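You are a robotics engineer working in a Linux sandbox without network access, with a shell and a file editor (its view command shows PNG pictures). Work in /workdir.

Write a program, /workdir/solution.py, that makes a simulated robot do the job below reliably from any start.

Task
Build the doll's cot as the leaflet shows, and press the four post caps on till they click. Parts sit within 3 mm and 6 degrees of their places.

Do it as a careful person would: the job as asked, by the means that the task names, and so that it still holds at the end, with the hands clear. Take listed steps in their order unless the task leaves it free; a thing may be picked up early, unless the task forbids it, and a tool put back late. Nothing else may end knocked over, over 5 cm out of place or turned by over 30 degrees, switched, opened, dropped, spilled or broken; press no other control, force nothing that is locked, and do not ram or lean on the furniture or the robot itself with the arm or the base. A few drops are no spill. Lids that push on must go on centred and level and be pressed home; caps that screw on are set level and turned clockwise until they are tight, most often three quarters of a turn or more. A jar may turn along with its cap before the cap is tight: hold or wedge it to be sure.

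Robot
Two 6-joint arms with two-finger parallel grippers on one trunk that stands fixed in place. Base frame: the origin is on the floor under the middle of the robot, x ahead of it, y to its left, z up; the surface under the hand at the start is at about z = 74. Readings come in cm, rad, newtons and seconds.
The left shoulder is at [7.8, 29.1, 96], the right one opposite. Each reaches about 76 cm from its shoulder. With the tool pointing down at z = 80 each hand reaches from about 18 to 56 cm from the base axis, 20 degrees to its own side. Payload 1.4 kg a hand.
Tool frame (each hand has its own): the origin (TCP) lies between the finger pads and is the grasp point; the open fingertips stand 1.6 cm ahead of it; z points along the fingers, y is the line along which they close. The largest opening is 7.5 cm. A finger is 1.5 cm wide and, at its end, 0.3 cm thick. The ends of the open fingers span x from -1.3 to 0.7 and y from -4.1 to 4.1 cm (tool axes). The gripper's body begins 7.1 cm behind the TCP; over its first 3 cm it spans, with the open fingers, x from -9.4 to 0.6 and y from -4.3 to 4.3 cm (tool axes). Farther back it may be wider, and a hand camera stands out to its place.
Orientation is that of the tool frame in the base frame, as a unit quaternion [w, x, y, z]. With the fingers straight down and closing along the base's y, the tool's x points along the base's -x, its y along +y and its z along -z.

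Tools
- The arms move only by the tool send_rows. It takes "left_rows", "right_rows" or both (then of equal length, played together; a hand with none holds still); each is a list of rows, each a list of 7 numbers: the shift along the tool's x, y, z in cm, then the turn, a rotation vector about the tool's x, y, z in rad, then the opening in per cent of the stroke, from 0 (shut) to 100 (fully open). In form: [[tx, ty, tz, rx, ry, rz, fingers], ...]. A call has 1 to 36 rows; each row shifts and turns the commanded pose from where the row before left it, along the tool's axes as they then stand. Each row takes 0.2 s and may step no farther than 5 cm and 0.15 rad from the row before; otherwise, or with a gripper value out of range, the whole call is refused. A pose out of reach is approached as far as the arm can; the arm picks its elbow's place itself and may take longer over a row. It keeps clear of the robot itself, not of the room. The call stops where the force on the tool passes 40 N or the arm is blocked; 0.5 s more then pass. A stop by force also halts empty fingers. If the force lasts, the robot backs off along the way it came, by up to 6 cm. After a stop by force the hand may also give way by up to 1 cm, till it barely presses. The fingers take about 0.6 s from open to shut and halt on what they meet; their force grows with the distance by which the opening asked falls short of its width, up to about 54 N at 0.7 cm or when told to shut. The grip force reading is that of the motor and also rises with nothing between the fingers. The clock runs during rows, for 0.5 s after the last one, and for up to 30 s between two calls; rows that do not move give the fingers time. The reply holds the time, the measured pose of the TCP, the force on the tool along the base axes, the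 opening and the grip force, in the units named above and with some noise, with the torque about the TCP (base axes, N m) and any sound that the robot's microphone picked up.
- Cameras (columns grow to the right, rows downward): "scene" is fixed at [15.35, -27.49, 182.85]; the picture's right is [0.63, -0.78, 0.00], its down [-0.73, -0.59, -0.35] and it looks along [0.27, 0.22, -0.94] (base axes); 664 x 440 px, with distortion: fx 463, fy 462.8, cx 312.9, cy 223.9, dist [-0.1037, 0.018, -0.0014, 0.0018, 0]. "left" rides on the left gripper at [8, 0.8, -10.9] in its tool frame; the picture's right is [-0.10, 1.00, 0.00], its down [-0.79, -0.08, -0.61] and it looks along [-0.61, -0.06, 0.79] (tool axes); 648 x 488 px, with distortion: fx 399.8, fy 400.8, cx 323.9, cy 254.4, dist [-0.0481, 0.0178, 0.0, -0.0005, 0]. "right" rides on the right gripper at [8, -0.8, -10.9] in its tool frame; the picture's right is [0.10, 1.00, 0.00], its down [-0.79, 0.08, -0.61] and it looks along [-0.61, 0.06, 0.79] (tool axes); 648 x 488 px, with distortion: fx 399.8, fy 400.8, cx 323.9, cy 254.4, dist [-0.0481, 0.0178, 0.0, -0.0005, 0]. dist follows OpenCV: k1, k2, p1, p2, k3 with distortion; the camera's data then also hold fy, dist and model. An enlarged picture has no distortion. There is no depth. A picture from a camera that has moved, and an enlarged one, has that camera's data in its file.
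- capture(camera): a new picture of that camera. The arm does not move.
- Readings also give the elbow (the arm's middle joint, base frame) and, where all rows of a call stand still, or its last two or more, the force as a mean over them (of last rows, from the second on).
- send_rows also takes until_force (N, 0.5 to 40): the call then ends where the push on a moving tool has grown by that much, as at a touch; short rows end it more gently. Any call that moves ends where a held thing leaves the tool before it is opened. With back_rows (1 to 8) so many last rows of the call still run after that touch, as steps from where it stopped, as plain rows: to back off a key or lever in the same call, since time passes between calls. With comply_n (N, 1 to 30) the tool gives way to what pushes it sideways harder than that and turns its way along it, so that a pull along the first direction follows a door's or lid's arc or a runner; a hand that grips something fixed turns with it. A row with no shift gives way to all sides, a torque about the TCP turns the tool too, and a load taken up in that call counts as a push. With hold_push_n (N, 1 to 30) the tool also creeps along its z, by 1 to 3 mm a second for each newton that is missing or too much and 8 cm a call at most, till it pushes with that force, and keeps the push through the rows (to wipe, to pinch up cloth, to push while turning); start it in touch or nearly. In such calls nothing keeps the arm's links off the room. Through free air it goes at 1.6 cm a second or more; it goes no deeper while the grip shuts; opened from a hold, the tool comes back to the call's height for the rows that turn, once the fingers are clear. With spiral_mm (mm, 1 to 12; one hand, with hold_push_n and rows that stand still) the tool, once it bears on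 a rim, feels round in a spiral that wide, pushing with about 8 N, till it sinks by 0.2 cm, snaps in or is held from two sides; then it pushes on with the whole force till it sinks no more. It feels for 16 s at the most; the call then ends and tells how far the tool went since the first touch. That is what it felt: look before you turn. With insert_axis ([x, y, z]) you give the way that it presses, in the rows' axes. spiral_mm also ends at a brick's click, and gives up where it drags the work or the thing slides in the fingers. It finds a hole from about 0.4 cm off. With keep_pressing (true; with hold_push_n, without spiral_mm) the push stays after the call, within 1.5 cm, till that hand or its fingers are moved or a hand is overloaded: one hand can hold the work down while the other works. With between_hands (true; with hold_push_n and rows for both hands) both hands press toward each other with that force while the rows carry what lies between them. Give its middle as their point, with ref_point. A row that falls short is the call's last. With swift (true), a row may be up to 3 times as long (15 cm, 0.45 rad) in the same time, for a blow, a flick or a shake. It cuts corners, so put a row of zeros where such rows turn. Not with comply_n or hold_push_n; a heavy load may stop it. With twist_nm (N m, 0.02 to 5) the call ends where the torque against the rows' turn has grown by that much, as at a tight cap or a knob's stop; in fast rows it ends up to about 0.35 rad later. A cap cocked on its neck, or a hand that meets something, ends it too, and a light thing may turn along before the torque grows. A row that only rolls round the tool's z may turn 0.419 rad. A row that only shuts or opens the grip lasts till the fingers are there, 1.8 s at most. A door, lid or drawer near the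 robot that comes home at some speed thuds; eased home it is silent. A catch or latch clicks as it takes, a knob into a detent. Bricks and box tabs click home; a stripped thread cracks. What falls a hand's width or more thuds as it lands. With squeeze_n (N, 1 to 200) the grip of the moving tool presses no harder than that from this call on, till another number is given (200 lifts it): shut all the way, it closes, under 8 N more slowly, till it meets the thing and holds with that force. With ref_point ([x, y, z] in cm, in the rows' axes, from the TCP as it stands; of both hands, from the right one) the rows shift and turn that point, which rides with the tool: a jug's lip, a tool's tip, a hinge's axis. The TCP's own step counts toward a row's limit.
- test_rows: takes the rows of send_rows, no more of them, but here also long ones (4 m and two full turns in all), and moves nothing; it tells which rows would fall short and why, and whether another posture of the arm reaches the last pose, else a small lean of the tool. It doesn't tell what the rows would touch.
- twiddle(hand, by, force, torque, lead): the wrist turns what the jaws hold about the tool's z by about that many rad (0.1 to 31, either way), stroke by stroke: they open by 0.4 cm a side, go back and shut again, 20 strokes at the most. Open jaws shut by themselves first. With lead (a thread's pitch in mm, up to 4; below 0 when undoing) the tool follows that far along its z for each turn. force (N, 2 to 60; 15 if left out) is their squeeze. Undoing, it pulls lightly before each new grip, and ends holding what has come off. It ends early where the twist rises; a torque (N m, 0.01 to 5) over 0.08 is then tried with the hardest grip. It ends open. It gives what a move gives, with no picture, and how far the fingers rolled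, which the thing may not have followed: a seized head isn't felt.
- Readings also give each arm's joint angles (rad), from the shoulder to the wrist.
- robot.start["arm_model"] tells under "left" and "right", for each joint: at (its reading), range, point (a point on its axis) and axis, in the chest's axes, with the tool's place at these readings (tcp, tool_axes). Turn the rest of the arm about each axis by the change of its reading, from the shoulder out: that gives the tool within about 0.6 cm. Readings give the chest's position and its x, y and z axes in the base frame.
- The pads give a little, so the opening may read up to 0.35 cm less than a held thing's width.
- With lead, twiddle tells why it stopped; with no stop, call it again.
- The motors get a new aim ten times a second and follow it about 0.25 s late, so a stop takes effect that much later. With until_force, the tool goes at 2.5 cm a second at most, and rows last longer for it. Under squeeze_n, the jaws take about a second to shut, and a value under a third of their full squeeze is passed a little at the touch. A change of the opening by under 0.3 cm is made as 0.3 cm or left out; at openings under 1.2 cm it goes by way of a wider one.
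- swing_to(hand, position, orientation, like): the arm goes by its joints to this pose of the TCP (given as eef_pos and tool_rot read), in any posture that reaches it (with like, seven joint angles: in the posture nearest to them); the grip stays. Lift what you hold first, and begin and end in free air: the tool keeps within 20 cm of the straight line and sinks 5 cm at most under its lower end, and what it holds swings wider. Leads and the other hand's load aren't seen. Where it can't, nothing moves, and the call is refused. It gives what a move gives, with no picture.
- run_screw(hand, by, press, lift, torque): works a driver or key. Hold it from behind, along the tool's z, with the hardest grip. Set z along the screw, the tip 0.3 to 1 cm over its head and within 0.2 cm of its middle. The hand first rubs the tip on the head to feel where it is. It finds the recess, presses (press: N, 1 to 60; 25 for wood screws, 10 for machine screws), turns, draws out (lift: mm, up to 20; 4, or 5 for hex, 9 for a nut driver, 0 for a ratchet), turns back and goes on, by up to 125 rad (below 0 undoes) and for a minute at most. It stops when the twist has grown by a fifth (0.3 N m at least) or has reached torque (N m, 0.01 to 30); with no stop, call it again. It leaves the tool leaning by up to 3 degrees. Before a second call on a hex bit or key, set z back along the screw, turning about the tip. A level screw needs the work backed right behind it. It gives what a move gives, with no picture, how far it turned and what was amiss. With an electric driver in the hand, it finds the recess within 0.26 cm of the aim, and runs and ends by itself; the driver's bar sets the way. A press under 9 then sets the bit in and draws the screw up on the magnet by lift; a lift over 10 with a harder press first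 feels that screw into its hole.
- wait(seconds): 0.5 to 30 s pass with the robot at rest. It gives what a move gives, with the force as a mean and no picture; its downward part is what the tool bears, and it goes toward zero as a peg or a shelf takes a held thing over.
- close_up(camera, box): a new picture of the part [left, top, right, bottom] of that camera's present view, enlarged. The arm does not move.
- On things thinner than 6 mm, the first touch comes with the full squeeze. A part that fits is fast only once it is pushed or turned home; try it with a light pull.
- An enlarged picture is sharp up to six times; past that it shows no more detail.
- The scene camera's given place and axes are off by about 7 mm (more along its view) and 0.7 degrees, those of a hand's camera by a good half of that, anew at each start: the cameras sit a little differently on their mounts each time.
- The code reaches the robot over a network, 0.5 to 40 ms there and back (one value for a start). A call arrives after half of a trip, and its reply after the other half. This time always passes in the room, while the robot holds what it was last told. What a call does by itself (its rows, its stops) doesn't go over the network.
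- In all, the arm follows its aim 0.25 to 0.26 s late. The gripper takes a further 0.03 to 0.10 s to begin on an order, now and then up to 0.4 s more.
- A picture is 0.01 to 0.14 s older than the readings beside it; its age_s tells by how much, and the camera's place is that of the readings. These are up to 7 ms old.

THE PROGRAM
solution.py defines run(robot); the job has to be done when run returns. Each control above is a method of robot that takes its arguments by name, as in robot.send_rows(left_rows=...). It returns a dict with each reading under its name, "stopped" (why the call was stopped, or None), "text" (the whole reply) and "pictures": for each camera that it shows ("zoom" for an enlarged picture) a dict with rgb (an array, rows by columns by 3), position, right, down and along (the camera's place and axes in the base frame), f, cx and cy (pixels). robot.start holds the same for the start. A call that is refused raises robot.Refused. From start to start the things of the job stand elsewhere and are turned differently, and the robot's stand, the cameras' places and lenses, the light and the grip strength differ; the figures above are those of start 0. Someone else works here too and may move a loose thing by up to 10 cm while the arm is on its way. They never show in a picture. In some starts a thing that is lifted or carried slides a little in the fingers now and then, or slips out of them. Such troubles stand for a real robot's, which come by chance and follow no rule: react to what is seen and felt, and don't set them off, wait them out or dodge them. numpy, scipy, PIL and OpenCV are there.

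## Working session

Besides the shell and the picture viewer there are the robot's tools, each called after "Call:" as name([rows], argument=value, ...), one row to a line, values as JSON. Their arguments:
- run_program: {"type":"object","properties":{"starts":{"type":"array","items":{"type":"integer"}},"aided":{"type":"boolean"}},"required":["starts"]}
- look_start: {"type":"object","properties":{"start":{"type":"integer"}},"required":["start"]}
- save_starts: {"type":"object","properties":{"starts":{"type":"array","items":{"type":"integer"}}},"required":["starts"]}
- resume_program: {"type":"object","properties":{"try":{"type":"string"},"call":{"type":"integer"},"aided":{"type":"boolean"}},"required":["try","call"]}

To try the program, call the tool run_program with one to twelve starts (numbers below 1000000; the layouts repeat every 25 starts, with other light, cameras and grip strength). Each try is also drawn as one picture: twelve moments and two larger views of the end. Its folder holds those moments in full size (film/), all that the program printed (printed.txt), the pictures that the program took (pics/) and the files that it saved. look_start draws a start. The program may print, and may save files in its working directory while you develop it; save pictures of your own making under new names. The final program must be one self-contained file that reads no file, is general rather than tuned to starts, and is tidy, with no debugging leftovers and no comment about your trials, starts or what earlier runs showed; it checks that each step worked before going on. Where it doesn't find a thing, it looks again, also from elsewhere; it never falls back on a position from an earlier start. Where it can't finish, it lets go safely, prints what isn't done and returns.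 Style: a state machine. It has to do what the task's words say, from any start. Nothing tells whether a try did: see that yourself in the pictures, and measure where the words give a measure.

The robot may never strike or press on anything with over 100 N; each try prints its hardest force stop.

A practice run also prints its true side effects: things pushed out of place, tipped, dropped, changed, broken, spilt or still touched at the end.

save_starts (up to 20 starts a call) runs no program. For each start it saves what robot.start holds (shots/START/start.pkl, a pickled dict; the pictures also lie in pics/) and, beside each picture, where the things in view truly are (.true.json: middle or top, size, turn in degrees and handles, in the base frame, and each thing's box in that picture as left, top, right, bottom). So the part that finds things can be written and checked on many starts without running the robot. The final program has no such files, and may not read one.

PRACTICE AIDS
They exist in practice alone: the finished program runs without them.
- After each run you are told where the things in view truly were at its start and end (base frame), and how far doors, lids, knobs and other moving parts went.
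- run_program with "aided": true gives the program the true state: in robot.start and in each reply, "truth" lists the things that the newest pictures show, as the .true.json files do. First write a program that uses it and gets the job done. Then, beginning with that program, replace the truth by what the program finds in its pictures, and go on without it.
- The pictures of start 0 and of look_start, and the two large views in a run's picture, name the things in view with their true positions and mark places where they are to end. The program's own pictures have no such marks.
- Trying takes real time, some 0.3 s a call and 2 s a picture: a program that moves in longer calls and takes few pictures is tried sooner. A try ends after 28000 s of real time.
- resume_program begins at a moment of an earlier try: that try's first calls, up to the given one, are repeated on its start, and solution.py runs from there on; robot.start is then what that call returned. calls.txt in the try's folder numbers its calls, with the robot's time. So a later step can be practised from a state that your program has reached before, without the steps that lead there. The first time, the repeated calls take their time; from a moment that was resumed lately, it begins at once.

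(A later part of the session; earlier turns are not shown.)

```bash
cd /workdir; cat /tmp/top.txt | head -20; pgrep -af shove.py; tail -5 /tmp/shove_a.txt /tmp/shove_b.txt; grep -c . /tmp/shove_a.txt /tmp/shove_b.txt; grep -E "STUCK|LOOP|EXC" /tmp/shove_a.txt /tmp/shove_b.txt | head -20
```

```text
top - 12:49:22 up 20:21,  0 users,  load average: 6.69, 3.10, 1.47
Tasks: 129 total, 9 running, 120 sleep, 0 d-sleep, 0 stopped, 0 zombie
%Cpu(s): 85.4 us,  2.1 sy, 12.5 ni,  0.0 id,  0.0 wa,  0.0 hi,  0.0 si,  0.0 st 
MiB Mem :   3984.7 total,   1412.1 free,   2228.3 used,    640.1 buff/cache     
MiB Swap:      0.0 total,      0.0 free,      0.0 used.   1756.5 avail Mem 

  PID USER      PR  NI    VIRT    RES    SHR S  %CPU  %MEM     TIME+ COMMAND
14451 agent     20   0  590080 165640  59116 R  31.4   4.1   0:19.67 python3.13
14463 agent     20   0  589464 165128  59204 R  26.9   4.0   0:09.13 python3.13
14471 agent     20   0  590080 165776  59244 R  26.9   4.1   0:07.10 python3.13
14483 agent     20   0  583988 159520  59092 R  26.9   3.9   0:05.15 python3.13
14487 agent     20   0  588976 164708  59192 R  26.9   4.0   0:06.12 python3.13
14443 agent     20   0  590084 165768  59236 R  22.4   4.1   0:20.73 python3.13
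14369 agent     39  19  641136 319472  54804 R  13.5   7.8   2:25.79 python3.13
14371 agent     39  19  444772 129056  54744 R  13.5   3.2   2:27.02 python3.13
/tmp/shove_a.txt:81
/tmp/shove_b.txt:87
/tmp/shove_b.txt:9 4: post cap [52. 12.] gap 2.6 n15 ppp-----STUCKpost cap (60s)
/tmp/shove_b.txt:9 5: post cap [51. 13.] gap 2.0 n15 ppp-----STUCKpost cap (51s)tail: option used in invalid context -- 5
```

```bash
cd /workdir; python3 tools/brief.py runs/036_start525 runs/036_start532 2>&1 | cut -c1-220
```

```text
# runs/036_start525

51 r slat p0.90 c0.4 drag(0.7,0.7,0.02)
66 r ost cap p0.50 c33.2 desc(0.7,0.1,0.7) !83 the hand is held up at the post cap!
87 r ost cap p0.68 c2.3 none27 set (0.0,-0.0,0.01)
111 r ost cap p0.50 c42.0 none31 set (-0.1,-0.2,0.01)
140 r frame p0.00 c2.7 set (0.0,0.2,-0.00)
162 r slat p0.55 c6.5 none39 none40 none41. P-0.82/0.59 S-0.80/-0.71 none42 C-0.78/-0.70 H-0.05 ok n80 s1.0 z0.02 T(1.0,80.0,80.0,-0)
202 r slat p0.00 c1.7 none47 none48 none49. P-0.77/0.46 S-0.78/-0.71 none50 C-0.73/-0.68 H-0.13 ok n84 s0.99 z-0.05 T(1.0,94.0,83.0,-0)
245 r slat p0.55 c4.4 moved(5.6,5.7)
256 r slat p0.30 c-3.0 drag(1.1,-0.0,0.10)
271 r slat p0.55 c4.3 none62 none63 none64. none65. P-0.31/0.94 none66 C-0.23/1.00 none67 none68. none69. P-0.79/0.53 S-0.84/-0.79 none70 C-0.78/-0.74 H-0.06 ok n81 s1.0 z-0.04 T(1.0,81.0,81.0,-0)
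334 l otboard p0.70 c1.8 none75 none77. none79. none81. P-0.68/-0.22 S-1.33/-1.31 none83 C-1.26/-1.20 H-0.17 ok n42 s0.81 z-0.11 T(0.8,38.0,34.0,0)
397 l adboard p0.95 c2.9 none89 none91. none93. none95. none97. P-0.22/0.29 none99 C-0.10/0.44 none101 none103. none105. P-1.01/-0.62 S-1.30/-1.29 none107 C-1.20/-1.16 H-0.30 ok n40 s0.92 z0.04 T(0.9,48.0,37.0,-0)
488 l spindle p0.60 c2.8 none113 none114 none115. none116. none117. P-1.39 H-0.15 ok n110 s1.0 z0.04 T(0.8,109.0,110.0,-0)
537 r spindle p0.45 c2.6 desc(-0.1,-0.2,-0.5) none122 none123 none124. P-1.29 H-0.03 ok n115 s1.0 z0.01 T(1.0,107.0,115.0,-0)
577 r spindle p0.60 c2.4 none129 none130 none131. none132. P-1.34 H-0.08 ok n94 s0.99 z-0.03 T(1.0,94.0,93.0,-0)
616 r spindle p0.45 c1.9 none137 none138 none139. none140. P-1.29 H-0.07 ok n40 s0.98 z0.05 T(0.8,39.0,39.0,-0)
655 l spindle p0.00 c1.6 none145 none146 none147. none148. P-1.15 H0.03 ok n112 s0.97 z0.08 T(0.9,110.0,109.0,-0)
695 l spindle p0.00 c1.6 none153 none154 none155 none157. none159. none161. P-1.08 H0.09 ok n35 s0.66 z0.01 T(0.0,33.0,23.0,-0) ok n102 s1.0 z0.09 T(1.0,102.0,102.0,0)
750 l spindle p0.00 c1.8 none167 none168 none169. none170. none171. P-0.01 none172 none173. P-0.03 none174 none175. none176. none177. P-1.04 H0.21 H0.10 H-0.05 ok n106 s0.82 z-0.13 T(0.8,109.0,87.0,0) ok n116 s0.96 z-0.0
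840 l spindle p0.45 c2.2 none183 none184 none186 none188. none190. P-1.02 H0.15 H0.03 ok n29 s0.76 z-0.03 T(0.0,16.0,22.0,0) ok n94 s0.97 z0.04 T(1.0,92.0,91.0,-0)
896 r op rail p0.45 c2.6 none196 none197 none198. P-0.14 none199 none200. P-0.17 none201 none202. none203. P-0.12 none204 none205. P-0.16 none206 none207. P-0.17 none208 none209. P-0.12 none210 !1010 the top rail does no
1079 r op rail p0.60 c2.5 none226 none227 none228. P-0.28 none229 none230. P-0.15 none231 none232. P-0.18 none233 none234. none235. P-0.16 none236 none237. P-0.19 none238 none239. P-0.19 none240 !1191 the top rail does n
1248 r ost cap p0.75 c4.2 none254 none255 none256. none257. P-1.14 H0.01 snap H-0.29
1292 r ost cap p0.30 c3.9 none261 none262 none263. none264. none265. P-1.12 H-0.13 H-0.23 snap H-0.39
1341 l ost cap p0.15 c3.0 none269 none270 none271. P-1.29 H-0.15 H-0.25 snap H-0.43
1384 r ost cap p0.00 c3.8 none275 none276 none277. P-0.99 H0.15 H0.06 snap H-0.05 END 1425
# runs/036_start532

52 r slat p0.55 c5.4 none23 none24 none25. P-0.85/0.49 S-0.84/-0.80 none26 C-0.82/-0.79 H-0.11 ok n82 s1.0 z-0.03 T(1.0,82.0,82.0,0)
91 r slat p0.00 c2.1 none31 none32 none33. P-0.43/0.86 S-0.92/-0.88 none34 C-0.88/-0.83 H-0.16 ok n85 s0.99 z-0.03 T(1.0,98.0,84.0,0)
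132 r slat p0.55 c4.7 none39 none40 none41. P-1.03/0.50 S-0.66/-0.41 none42 C-1.16/0.45 none43 none44. none45. none46. P-0.63/0.78 S-0.82/-0.71 none47 C-0.82/-0.72 H-0.03 ok n80 s1.0 z-0.07 T(1.0,82.0,80.0,0)
199 l adboard p0.65 c1.3 none52 none54. none56. P-0.32/0.17 none58 C-0.29/0.22 none60 none62. none64. P-0.25/0.24 none66 C-0.12/0.40 none68 none70. none72. P-0.18/0.32 none74 C-0.09/0.45 none76 none78. P-0.11/0.46 none80
343 r otboard p0.85 c7.5 desc(-0.1,0.2,0.5) !360 the hand is held up at the footboard!
364 l otboard p0.95 c12.0 HAND381 p0.50 none96 none98. none100. none102. P-0.71/-0.25 S-0.97/-0.86 none104 C-0.92/-0.78 H-0.15 ok n62 s0.94 z-0.03 T(0.9,68.0,58.0,-0)
439 l spindle p0.45 c2.7 none110 none111 none112 none114. none116. P-1.37 H-0.16 ok n120 s0.84 z0.01 T(0.7,102.0,101.0,-0)
489 l spindle p0.75 c3.1 none121 none122 none123. P-1.34 H-0.16 ok n113 s1.0 z0.02 T(1.0,116.0,113.0,-0)
530 r spindle p0.75 c2.6 none128 none129 none130. none131. P-1.12 H-0.21 ok n103 s0.96 z-0.02 T(0.4,101.0,99.0,-0)
573 r spindle p0.60 c2.4 none136 none137 none139 none141. none143. P-1.15 H-0.08 ok n76 s0.74 z0.05 T(0.6,56.0,56.0,0)
621 l spindle p0.00 c1.7 none148 none149 none150. none151. none152. P-1.12 H0.08 ok n112 s0.88 z0.00 T(0.8,103.0,98.0,-0)
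669 l spindle p0.00 c1.7 none157 none158 none159. P-0.22 none160 none161. P-1.24 H-0.02 ok n111 s1.0 z0.09 T(1.0,111.0,111.0,0)
716 l spindle p0.30 c2.0 none166 none167 none168. none169. P-1.10 H0.14 H0.02 ok n118 s0.99 z0.19 T(1.0,117.0,117.0,-0)
756 l spindle p0.45 c2.5 none174 none175 none176. none177. P-1.15 H0.02 ok n118 s0.99 z0.14 T(1.0,117.0,117.0,-0)
797 r op rail p0.15 c2.1 none182 none183 none184. P-0.28 none185 none186. none187. none188. P-0.59 none189 none190. none191. none192. P-0.16 none193 none194. P-0.17 none195 none196. none197. P-0.20 none198 none199. P-0.2
953 l op rail p0.75 c3.8 none210 none211 none212. P-2.39 H-0.26 ok n196 s0.99 z-0.04 T(1.0,194.0,195.0,0)
992 r ost cap p0.75 c4.8 none217 none218 none219. none220. none221. P-0.71 snap H-0.07
1038 r ost cap p0.60 c4.0 none226 none227 none228. P-1.21 H-0.15 H-0.26 snap H-0.46
1080 l ost cap p0.15 c3.4 none232 none233 none234. none235. none236. P-1.12 H-0.04 snap H-0.23
1126 r ost cap p0.00 c2.7 none240 none241 none242. none243. P-1.04 H0.09 H0.03 snap H-0.13 END 1170
```

```bash
cd /workdir; python3 tools/brief.py runs/036_start525 2>&1 | grep "op rail"; python3 tools/brief.py runs/036_start532 2>&1 | grep "op rail"; awk '/^ *(89[0-9]|9[0-9][0-9]|10[0-9][0-9])/' runs/036_start525/log.txt | cut -c1-200 | head -120
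```

```text
896 r op rail p0.45 c2.6 none196 none197 none198. P-0.14 none199 none200. P-0.17 none201 none202. none203. P-0.12 none204 none205. P-0.16 none206 none207. P-0.17 none208 none209. P-0.12 none210 !1010 the top rail does not go in! none212 none213 none214. none215. P-0.14 none216 none217. none218. P-0.11 none219 none220. none221. P-0.93 H-0.02 ok n165 s0.97 z0.03 T(1.0,165.0,160.0,-0)
1079 r op rail p0.60 c2.5 none226 none227 none228. P-0.28 none229 none230. P-0.15 none231 none232. P-0.18 none233 none234. none235. P-0.16 none236 none237. P-0.19 none238 none239. P-0.19 none240 !1191 the top rail does not go in! none242 none243 none244. P-0.17 none245 none246. none247. P-0.13 none248 none249. P-1.36 H-0.02 ok n162 s0.99 z-0.01 T(0.9,162.0,161.0,-0)
797 r op rail p0.15 c2.1 none182 none183 none184. P-0.28 none185 none186. none187. none188. P-0.59 none189 none190. none191. none192. P-0.16 none193 none194. P-0.17 none195 none196. none197. P-0.20 none198 none199. P-0.26 none200 !923 the top rail does not go in! none202 none203 none204. none205. P-1.22 H-0.05 ok n177 s0.92 z0.05 T(0.8,168.0,163.0,0)
953 l op rail p0.75 c3.8 none210 none211 none212. P-2.39 H-0.26 ok n196 s0.99 z-0.04 T(1.0,194.0,195.0,0)
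```

```bash
cd /workdir; wc -l src/*; diff /tmp/src_035/f_arm.py src/f_arm.py; grep -n "def " src/*.py | cut -c1-130 | grep -E "j_|k_|l_|m_"
```

```text
   189 src/a_geom.py
    79 src/b_solid.py
   223 src/c_parts.py
   245 src/d_pic.py
   126 src/e_calib.py
   180 src/f_arm.py
   348 src/g_sight.py
    91 src/h_route.py
   253 src/i_plan.py
   390 src/j_planner.py
   116 src/l_moves.py
   556 src/m_job.py
  2796 total
6a7
> DEAD_BAND = np.radians([0.115, 0.7, 0.36, 0.24, 0.28, 0.23])  # half the way an aim turns back before its joint does
47c48
<         self.ways = np.zeros(6)  # how each joint last moved, as long as it is still pulled that way
---
>         self.play = np.zeros(6)  # where each aim lies in its dead band, from -1 to 1
93a95
>         aims = np.clip(np.reshape(aims, (-1, 6)), JOINT_LOW, JOINT_HIGH)
95c97
<         for T in forward(self.hand, np.clip(np.reshape(aims, (-1, 6)), JOINT_LOW, JOINT_HIGH)):
---
>         for T in forward(self.hand, aims):
102d103
<         was = self.q
108,111c109,110
<         aim, went = inverse(self.hand, last), self.q - was
<         self.ways = np.where(abs(aim - self.aim) < 1e-4, self.ways,
<                              np.sign(went) * (abs(went) > 6e-4) * (went * (aim - self.q) > 0))
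<         self.aim = aim
---
>         for aim in aims:
>             self.aim, self.play = aim, np.clip(self.play + (aim - self.aim) / DEAD_BAND, -1, 1)
115c114
<         self.aim, self.ways = self.q, np.zeros(6)
---
>         self.aim, self.play = self.q, np.zeros(6)
155c154
<         """One small step to a pose. A joint that turns back first has its friction to cross."""
---
>         """One small step to a pose. A joint that turns back first has its dead band to cross."""
159,160c158
<         slack = np.maximum(self.friction - self.lead * way, 0) * (way != self.ways)
<         self.send([self.aim + abs(way) * step + 0.8 * way * slack], still=1)
---
>         self.send([self.aim + abs(way) * (step + (way - self.play) * DEAD_BAND)], still=1)
177a176
>         self.play = np.zeros(6)
src/a_geom.py:71:def from_vec(v):
src/a_geom.py:113:def tool_pose(at, heading, pitch=0.0):
src/i_plan.py:147:def pinch_costs(room_left, least, scale):
src/j_planner.py:12:def matched(costs):
src/j_planner.py:19:def step_of(part):
src/j_planner.py:27:    def __init__(self, arms, sight):
src/j_planner.py:32:    def open_slots(self, step):
src/j_planner.py:35:    def open_steps(self):
src/j_planner.py:38:    def spare(self, step):
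src/j_planner.py:41:    def standing(self, but=None):
src/j_planner.py:44:    def left_over(self, step, but=None):
src/j_planner.py:49:    def later(self, site, step, part):
src/j_planner.py:53:    def note_ground(self):
src/j_planner.py:60:    def on_table(self, kind, places):
src/j_planner.py:66:    def free_places(self, kind, pitch, balls, things):
src/j_planner.py:76:    def varied(self, costs):
src/j_planner.py:80:    def takings(self, arm, part, things):
src/j_planner.py:86:    def puttings(self, arm, kind, site, slot, things):
src/j_planner.py:93:    def cot_at(self, site, slack=0.0):
src/j_planner.py:98:    def takeable(self, part, things):
src/j_planner.py:101:    def stranded(self):
src/j_planner.py:105:    def supply(self, part, things):
src/j_planner.py:113:    def fits(self, kind, site, step, slot, but=None):
src/j_planner.py:119:    def totals(parts, supplies, fits):
src/j_planner.py:124:    def pairings(self, site, step):
src/j_planner.py:132:    def rough_costs(self, sites, step):
src/j_planner.py:134:        def fit(arm, kind, slot):
src/j_planner.py:151:    def in_the_way(self, site):
src/j_planner.py:155:    def frame_errand(self, site):
src/j_planner.py:175:    def outlook(self, site, stranded):
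src/j_planner.py:187:    def better_site(self):
src/j_planner.py:216:    def relay(self, part, step=None, slot=None, shunned=()):
src/j_planner.py:238:    def drag(self, part, things):
src/j_planner.py:245:        def hook_costs(arm, by, wanted):
src/j_planner.py:250:        def pulled(arm, costs, by):
src/j_planner.py:280:    def gettable(self, part, things):
src/j_planner.py:283:    def making_room(self, part):
src/j_planner.py:299:    def handover(self, giver, part, slot):
src/j_planner.py:308:        def meeting_costs(arm, poses):
src/j_planner.py:327:    def insertion(self, part, slot):
src/j_planner.py:340:    def preparation(self):
src/j_planner.py:360:    def moving_on(self, slot, part):
src/j_planner.py:365:    def next_insertion(self, held):
src/j_planner.py:377:    def reconsider(self):
src/j_planner.py:384:    def next_errand(self, held):
src/l_moves.py:17:    def __init__(self, arms, sight):
src/l_moves.py:20:    def other(self, arm):
src/l_moves.py:23:    def load(self, arm):
src/l_moves.py:26:    def balls(self, arm):
src/l_moves.py:31:    def obstacles(self, arm):
src/l_moves.py:34:    def go(self, arm, *goals):
src/l_moves.py:43:    def visit(self, arm, poses, costs):
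src/l_moves.py:49:    def rise(self, arm):
src/l_moves.py:59:    def travel(self, arm, goal):
src/l_moves.py:63:    def rest(self, arm):
src/l_moves.py:67:    def free_viewpoints(self, arm, target, height=OVERHEAD):
src/l_moves.py:87:    def openness(self, arm, poses, target, things):
src/l_moves.py:94:    def lookouts(self, arm, target, near, things=()):
src/l_moves.py:105:    def watch(self, part, goal):
src/m_job.py:15:    def __init__(self, robot):
src/m_job.py:25:    def step(self, state):
src/m_job.py:35:    def held(self):
src/m_job.py:40:    def survey(self):
src/m_job.py:59:    def calibrate(self):
src/m_job.py:76:    def search(self):
src/m_job.py:97:    def choose(self):
src/m_job.py:113:    def onward(self):
src/m_job.py:116:    def sighted(self, view, thing, wide=True):
src/m_job.py:127:    def seek(self, arm, thing, near):
src/m_job.py:138:    def approach(self):
src/m_job.py:143:        def moved_meanwhile():
src/m_job.py:158:    def descend(self, goal):
src/m_job.py:171:    def shut(self, errand, goal, spread):
src/m_job.py:188:    def grip(self):
src/m_job.py:199:    def draw_out(self, arm, gap):
src/m_job.py:205:    def drag(self):
src/m_job.py:223:    def let_go(self, arm, thing, place, parent=None):
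src/m_job.py:228:    def set_down(self):
src/m_job.py:249:    def hand_over(self):
src/m_job.py:271:    def aim_at(self, height):
src/m_job.py:275:    def height(self, point=(0, 0, 0)):
src/m_job.py:279:    def carry(self):
src/m_job.py:302:    def cock(self, x, y):
src/m_job.py:306:    def sight_both(self):
src/m_job.py:320:    def foot(self):
src/m_job.py:325:    def align(self, height):
src/m_job.py:337:    def touch_down(self, entry):
src/m_job.py:342:    def back_out(self, entry):
src/m_job.py:349:    def pecks(self):
src/m_job.py:353:    def enter(self):
src/m_job.py:370:    def dip(self):
src/m_job.py:402:    def learn_touch(self, corner):
src/m_job.py:406:        def gap_at(x):
src/m_job.py:412:    def seat(self):
src/m_job.py:434:    def go_on(self):
src/m_job.py:438:    def clicked(self):
src/m_job.py:441:    def press_cap(self):
src/m_job.py:464:    def looks_at(self, part):
src/m_job.py:471:    def check(self):
src/m_job.py:498:    def forget(self, thing):
src/m_job.py:502:    def lose(self, thing):
src/m_job.py:506:    def recover(self):
src/m_job.py:525:    def park(self):
src/m_job.py:529:    def finish(self):
src/m_job.py:533:    def lay_down(self):
src/m_job.py:538:    def give_up(self):
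src/m_job.py:552:def run(robot):
```

```bash
cd /workdir; sed -n 268,556p src/m_job.py; sed -n 140,180p src/f_arm.py
```

```text
    # ---- setting a part in

    def aim_at(self, height):
        """The tool's pose that has the held part so high above its place."""
        return raised(self.frame.pose @ self.errand.target @ self.askew, height) @ inv(self.errand.thing.place)

    def height(self, point=(0, 0, 0)):
        """How high a point of the held part's foot is above its place."""
        return apply(inv(self.frame.pose @ self.errand.target) @ self.errand.thing.pose, point)[..., 2]

    def carry(self):
        """Looks at the frame, and brings the part over its slot."""
        arm, part, was = self.errand.arm, self.errand.thing, self.frame.pose
        self.mover.rest(self.mover.other(arm))
        self.seek(arm, self.frame, self.aim_at(0))
        if differs(was, self.frame.pose, 1.0, 0.1):
            return self.choose
        if part.kind not in BOARDS:
            self.sight.sight_held(self.sight.look(arm), part)
        if part.kind in DIPS:
            self.cock(0, 0)
        self.watched = part.kind in BOARDS
        # A board that has slid in the fingers shows only to the other hand, so it first stops higher up if it can.
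        heights = (3.2, 2.4, 1.5) if self.watched and self.planner.setbacks % 2 == 0 else (1.5,)
        *higher, low = (self.aim_at(self.errand.slot.entries[0] + height) for height in heights)
        self.mover.go(arm, *(T for T in higher if room(arm.solve(T)) > 2 * LEAST_ROOM), low)
        if self.watched:
            self.mover.watch(part, self.aim_at(0))
        self.sight_both()
        if differs(was, self.frame.pose, 1.0, 0.1):
            return self.choose
        return self.dip if part.kind in DIPS else self.enter

    def cock(self, x, y):
        way = DIPS[self.errand.thing.kind]
        self.askew = way.cocked(self.errand.grasp, x, way.inset + y, way.roll)

    def sight_both(self):
        """Looks at the frame and the held part; with the other hand too for a board, which its own sees edgewise."""
        arm, part = self.errand.arm, self.errand.thing
        views = [self.sight.look(eye) for eye in [self.mover.other(arm)] * self.watched + [arm]]
        frame_seen = any([self.sight.sight_frame(view, wide=view is views[0]) for view in views])
        part_seen = any(self.sight.sight_held(view, part)
                        for view in (views[:1] if part.kind in BOARDS else views[::-1]))
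        if not (frame_seen and part_seen):
            if self.watched:
                raise Trouble(f"the {(part if frame_seen else self.frame).kind.name} is out of sight")
            self.watched = True
            self.mover.watch(part, self.aim_at(0))
            self.sight_both()

    def foot(self):
        """The point of the tool that is steered, and how much a turn counts."""
        part = self.errand.thing
        return part.place[:3, 3], max(6.0, part.kind.half.max())

    def align(self, height):
        """Brings the held part to rest so high above its place, by sight."""
        arm = self.errand.arm
        for _ in range(3):
            for stop in np.arange(height, self.height() - self.askew[2, 3] - 0.3, 0.5)[::-1]:
                arm.creep(self.aim_at(stop), *self.foot())
            arm.settle(self.aim_at(height), *self.foot(), 0.07)
            self.sight_both()
            dbg("miss", arm.miss(self.aim_at(height), *self.foot()))
            if norm(arm.miss(self.aim_at(height), *self.foot())[:2]) < 0.1:
                break

    def touch_down(self, entry):
        self.align(entry + 0.5)
        for stop in (0.3, 0.1, -0.15):
            self.errand.arm.creep(self.aim_at(entry + stop), *self.foot())

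    def back_out(self, entry):
        arm = self.errand.arm
        arm.relax()
        arm.glide(raised(arm.pose, entry + 1.2 + self.askew[2, 3] - self.height()), free=False)
        self.calibration.doubt(self.calibration.FRAME, FRAME_NUDGED)
        self.sight_both()

    def pecks(self):
        """Where to try beside the opening's seeming place; in every other round farther off."""
        return PECKS * (1 + self.planner.setbacks % 2)

    def enter(self):
        """Lowers the part onto its opening; where it does not sink in, lifts it and tries close by."""
        arm, part, entry = self.errand.arm, self.errand.thing, self.errand.slot.entries[0]
        self.link.heard = ""
        # A held cap looks a little farther from the camera than it is.
        bias = -CAP_DEPTH * (part.kind is CAP) * unit(apply(self.errand.grasp, MOUNT[arm.hand][:3, 3]))[:2]
        for x, y in self.pecks() + bias:
            self.askew = shift(x, y)
            self.touch_down(entry)
            arm.glide(raised(arm.pose, -0.5), free=False)
            arm.press((0, 0, -4), self.foot()[0])
            dbg("  press", self.height() - entry)
            if self.height() < entry - (0.8 if part.kind is RAIL else 0.45):
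                return self.seat
            self.back_out(entry)
        raise Trouble(f"the {part.kind.name} does not go in")

    def dip(self):
        """Dips one end of a slat or board into its guide, then sways the other end down into the guide opposite."""
        arm, part, (top, entry) = self.errand.arm, self.errand.thing, self.errand.slot.entries
        way = DIPS[part.kind]
        corners = way.corners(self.errand.grasp)
        if part.kind in BOARDS:
            self.align(top + 0.6)
        for x, y in self.pecks():
            self.cock(x, y)
            self.touch_down(entry)
            arm.press((0, 0, -2.5), apply(part.place, corners[0]))
            dbg("  press", self.height(corners) - entry)
            if self.height(corners[0]) < entry - 0.38:
                path = []
                for depth, *sway in way.sway:
                    self.askew = way.cocked(self.errand.grasp, x, *sway)
                    path.append(self.aim_at(entry + depth))
                arm.follow(arm.solve(np.array(path)), still=1, free=False)
                arm.press((0, 0, -2), apply(part.place, corners[1]))
                dbg("  swayed", self.height(corners) - entry)
            arm.relax()
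            self.calibration.doubt(self.calibration.FRAME, FRAME_NUDGED)
            self.sight_both()
            depths = self.height(corners) - entry
            dbg("  corners", depths)
            if depths.max() < -0.3:
                return self.seat
            if part.kind in BOARDS and abs(depths).min() < 0.3:
                self.learn_touch(corners[abs(depths).argmin()])
            self.back_out(entry)
        raise Trouble(f"the {part.kind.name} does not go in")

    def learn_touch(self, corner):
        """A corner of the board rests on a post, which tells its height better than a picture does."""
        calibration, arm = self.calibration, self.errand.arm

        def gap_at(x):
            return apply(calibration.tool(arm.hand, arm.q, x) @ calibration.held(x), corner)[2] - TABLE - POST_TOP

        calibration.learn_touch(gap_at, 0.05)
        self.errand.thing.place, self.frame.place = calibration.held(), calibration.frame()

    def seat(self):
        """Pushes the part home, a cap till it clicks, and lets go."""
        errand = self.errand
        arm, part = errand.arm, errand.thing
        self.askew = np.eye(4)
        arm.glide(self.aim_at(0), speed=0.8, free=False)
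        dbg("  down", self.height())
        for _ in range(0 if self.height() > 1.3 else 6 if part.kind is CAP else 3):
            arm.press((0, 0, -4.5), self.foot()[0])
            dbg("  home", self.height(), arm.reading("ft_force"), self.link.heard)
            if self.clicked() if part.kind is CAP else self.height() < 0.1:
                break
        if self.height() > (1.3 if part.kind is CAP else 0.4):
            self.back_out(errand.slot.entries[-1])
            raise Trouble(f"the {part.kind.name} sticks")
        self.let_go(arm, part, errand.target, self.frame)
        self.planner.filled[errand.slot] = part
        if part.kind is CAP and not self.clicked():
            self.loose_caps.append(errand)
        arm.glide(raised(arm.pose, 3.0))
        return self.go_on if part.kind is CAP and self.clicked() else self.check

    def go_on(self):
        self.planner.setbacks = 0
        return self.choose

    def clicked(self):
        return "snap" in self.link.heard or "click" in self.link.heard

    def press_cap(self):
        """Presses on a cap that has not clicked yet, with the tips of the shut fingers."""
        self.errand = errand = self.loose_caps[0]
        arm, top = errand.arm, apply(errand.thing.pose, (0, 0, CAP.height))
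        goal = errand.thing.pose @ errand.grasp
        tips = apply(goal, FINGERTIPS)
        goal = moved(goal, top - np.r_[tips.mean(0)[:2], tips[:, 2].min()])
        self.mover.rest(self.mover.other(arm))
        self.mover.travel(arm, raised(goal, errand.lift))
        arm.set_opening(0)
        self.descend(goal)
        arm.settle(raised(goal, 0.1), FINGERTIPS.mean(0))
        self.link.heard = ""
        for _ in range(7):
            if not self.clicked():
                arm.press((0, 0, -4.5), FINGERTIPS.mean(0))
                dbg("  tip", arm.miss(goal, FINGERTIPS.mean(0), 6), arm.reading("ft_force"))
        arm.relax()
        arm.glide(raised(arm.pose, errand.lift))
        self.silent_caps += not self.clicked()
        self.loose_caps.remove(errand)
        return self.choose

    def looks_at(self, part):
        """Views of a part in the frame: from where a hand is, then from above."""
        arm = self.errand.arm
        yield self.sight.look(self.mover.other(arm) if self.watched else arm)
        self.mover.rest(self.mover.other(arm))
        yield from self.mover.lookouts(arm, apply(part.pose, (0, 0, part.kind.height / 2)), arm.pose)

    def check(self):
        """Looks whether the part sits in its place. If the views show it askew or absent, the slot is open again."""
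        errand, part = self.errand, self.errand.thing
        self.calibration.doubt(self.calibration.FRAME, FRAME_NUDGED)
        askew, empty = [], 0
        for view in self.looks_at(part):
            if self.sight.sight_frame(view):
                fit, other = (self.sight.fit_placed(view, part, free) for free in (False, True))
                dbg("placed", fit.count, round(fit.share, 2), fit.x, truth_error(self.sight, part), round(fit.colour, 2), "other", other.hits, fit.hits, other.x)
                proud = (other.good(25, 0.6, 0.0) and other.hits > 1.25 * fit.hits and other.colour >= fit.colour
                         and (other.pose - part.pose)[2, 3] > 0.25)
                if proud or fit.good(25, 0.6, 0.0) and fit.x[2] > 0.3:
                    askew.append(other.pose)
                elif fit.good(25, 0.55, 0.0):
                    break
                empty += fit.count >= 25 and max(fit.colour, other.colour) < 0.25
            if len(askew) == 2 or empty == 3:
                del self.planner.filled[errand.slot]
                self.loose_caps = [loose for loose in self.loose_caps if loose is not errand]
                if len(askew) < 2:
                    self.lose(part)
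                part.place = inv(self.frame.pose) @ askew[-1]
                raise Trouble(f"the {part.kind.name} sits askew")
        return self.go_on

    # ---- setbacks and the end

    def forget(self, thing):
        self.lost_at = [np.r_[thing.pose[:2, 3], TABLE]]
        thing.place, thing.parent, self.searches = None, None, 0

    def lose(self, thing):
        self.forget(thing)
        raise Trouble(f"the {thing.kind.name} is gone")

    def recover(self):
        """Takes stock of what the hands still hold, and draws them back."""
        for arm in self.arms.values():
            if self.errand and (arm is self.errand.arm or self.watched):
                arm.failures.append(arm.q)
            thing = next(iter(self.mover.load(arm)), None)
            if thing and arm.opening < GRASPS[thing.kind].widths[0] - 0.35:
                dbg("LOST", thing.kind.name, thing.pose[:3, 3])
                self.forget(thing)
                thing = None
            if thing is self.frame:
                self.errand.target = flat(*thing.pose[:2, 3], TABLE, yaw_of(thing.pose))
                return self.set_down
            arm.relax()
            if not thing and arm.grip == 0:
                arm.set_opening(arm.opening + 1.2)
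            self.draw_out(arm, 1.0)
        return self.choose if self.surveyed else self.survey

    def park(self):
        for arm in self.arms.values():
            self.mover.rest(arm)

    def finish(self):
        self.park()
        print(f"Not done: {self.silent_caps} of the caps did not click." if self.silent_caps else "The cot is built.")

    def lay_down(self):
        self.errand = self.held and self.planner.relay(self.held)
        if self.errand:
            self.set_down()

    def give_up(self):
        """Lays down what is held, draws the hands back and says what is left to do."""
        for action in (self.lay_down, self.park):
            try:
                action()
            except Trouble as trouble:
                print(f"Setback: {trouble}.")
        left = [f"{len(self.planner.open_slots(step))} {' or '.join(kind.name for kind in step[0].kinds)}"
                for step in self.planner.open_steps()]
        if self.loose_caps or self.silent_caps:
            left.append(f"the click of {len(self.loose_caps) + self.silent_caps} post cap")
        print("Not done:", ", ".join(left or ["drawing the hands back"]))


def run(robot):
    job = Job(robot)
    state = job.survey
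    while state:
        state = job.step(state)

    def glide(self, goal, speed=1.5, still=1, free=True):
        """Takes the tool along a straight line."""
        start = self.pose
        step = to_vec(inv(start) @ goal)
        shares = eased(max(norm(step[:3]), 20 * norm(step[3:])) / speed)
        self.follow(self.solve(np.array([between(start, goal, share) for share in shares])), still, free)

    def miss(self, goal, point, lever):
        """How far a point of the tool is from its place at the goal, and the turn that is left times a lever."""
        now = self.pose
        return np.r_[apply(goal, point) - apply(now, point), lever * rotvec(goal @ inv(now))]

    def creep(self, goal, point, lever):
        """One small step to a pose. A joint that turns back first has its dead band to cross."""
        J = jacobian(self.hand, self.q, apply(self.pose, point)) * np.repeat([1, lever], 3)[:, None]
        step = np.linalg.solve(J.T @ J + np.diag(RELUCTANCE ** 2), J.T @ self.miss(goal, point, lever))
        way = np.sign(step) * (abs(step) * np.linalg.norm(J, axis=0) > 0.02)
        self.send([self.aim + abs(way) * (step + (way - self.play) * DEAD_BAND)], still=1)

    def settle(self, goal, point=(0, 0, 0), lever=6.0, within=0.1, tries=4):
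        """Creeps till the tool is at a pose, or till something holds it back."""
        for _ in range(tries):
            if norm(self.miss(goal, point, lever)) < within or (abs(self.lead) - self.friction).max() > BLOCKED:
                break
            self.creep(goal, point, lever)

    def press(self, force, point, rows=3):
        """Adds a force, exerted at a point of the tool, to what the arm does now."""
        extra = self.strain(self.q, force, point)
        self.send([self.aim + extra * (i + 1) / rows for i in range(rows)], still=2)

    def relax(self):
        """Takes the push off what the tool touches, so that it stays put when it comes free."""
        self.effort = NO_FORCE
        self.send([(self.aim + self.q) / 2, self.q], still=1)
        self.play = np.zeros(6)

    def set_opening(self, opening):
        self.grip = float(np.clip(100 * opening / FULL_OPENING, 0, 100))
        self.send([], still=2)
```

```bash
cd /workdir; head -c 600 runs/036_start525/log.txt; echo; grep -n "top rail" runs/036_start525/log.txt | cut -c1-200 | head -20
```

```text
[0 p0 0s] == survey
[28 p11 3s] frame in 9 right 603 0.98 0.96 0.90 x=0.9 [ 44.479 -11.558   1.507]
[28 p11 3s] frame in 7 right 836 0.96 0.94 0.91 x=1.4 [ 44.149 -11.569   1.509]
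[28 p11 3s] frame in 8 right 527 0.94 0.92 0.85 x=1.6 [ 44.218 -11.715   1.505]
[28 p11 3s] frame in 10 right 363 0.93 0.91 0.85 x=2.3 [ 44.077 -11.529   1.509]
[28 p11 3s] frame in 6 right 537 0.92 0.91 0.62 x=2.0 [ 44.03  -11.655   1.505]
[28 p11 3s] frame in 11 right None [ 44.03  -11.655   1.505]
[28 p11 4s] frame in 2 left 661 0.95 0.89 0.90 x=1.9 [ 43.423 -11.584   1.506]
[28 p11 4s] frame in 1 left 370 0.94 0.
624:[896 p192 109s] == approach right top rail [ 42. -45.] to [ 0.  -6.4 13.5] pitch 0.45 at [0.  0.  1.8] cost 2.6
626:[900 p193 109s]   loose top rail 193 n=344 0.88 0.85 0.73 x=0.3
628:[902 p194 110s]   loose top rail 194 n=178 0.99 0.99 0.93 x=0.2
634:[912 p194 110s] == carry right top rail [ 42. -45.] to [ 0.  -6.4 13.5] pitch 0.45 at [0.  0.  1.8] cost 2.6
679:[1010 p210 113s] TROUBLE the top rail does not go in
682:[1012 p210 113s] == carry right top rail [48. -7.] to [ 0.   6.4 13.5] pitch 0.45 at [0.  0.  1.8] cost 1.8
721:[1079 p222 116s] == approach right top rail [ 36. -40.] to [ 0.  -6.4 13.5] pitch 0.60 at [0.  0.  1.8] cost 2.5
723:[1083 p223 117s]   loose top rail 223 n=328 0.98 0.98 0.93 x=0.2
725:[1085 p224 117s]   loose top rail 224 n=175 0.98 0.98 0.92 x=0.1
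731:[1094 p224 117s] == carry right top rail [ 37. -40.] to [ 0.  -6.4 13.5] pitch 0.60 at [0.  0.  1.8] cost 2.5
776:[1191 p240 120s] TROUBLE the top rail does not go in
779:[1194 p240 120s] == carry right top rail [47. -8.] to [ 0.  -6.4 13.5] pitch 0.60 at [0.  0.  1.8] cost 4.4
```

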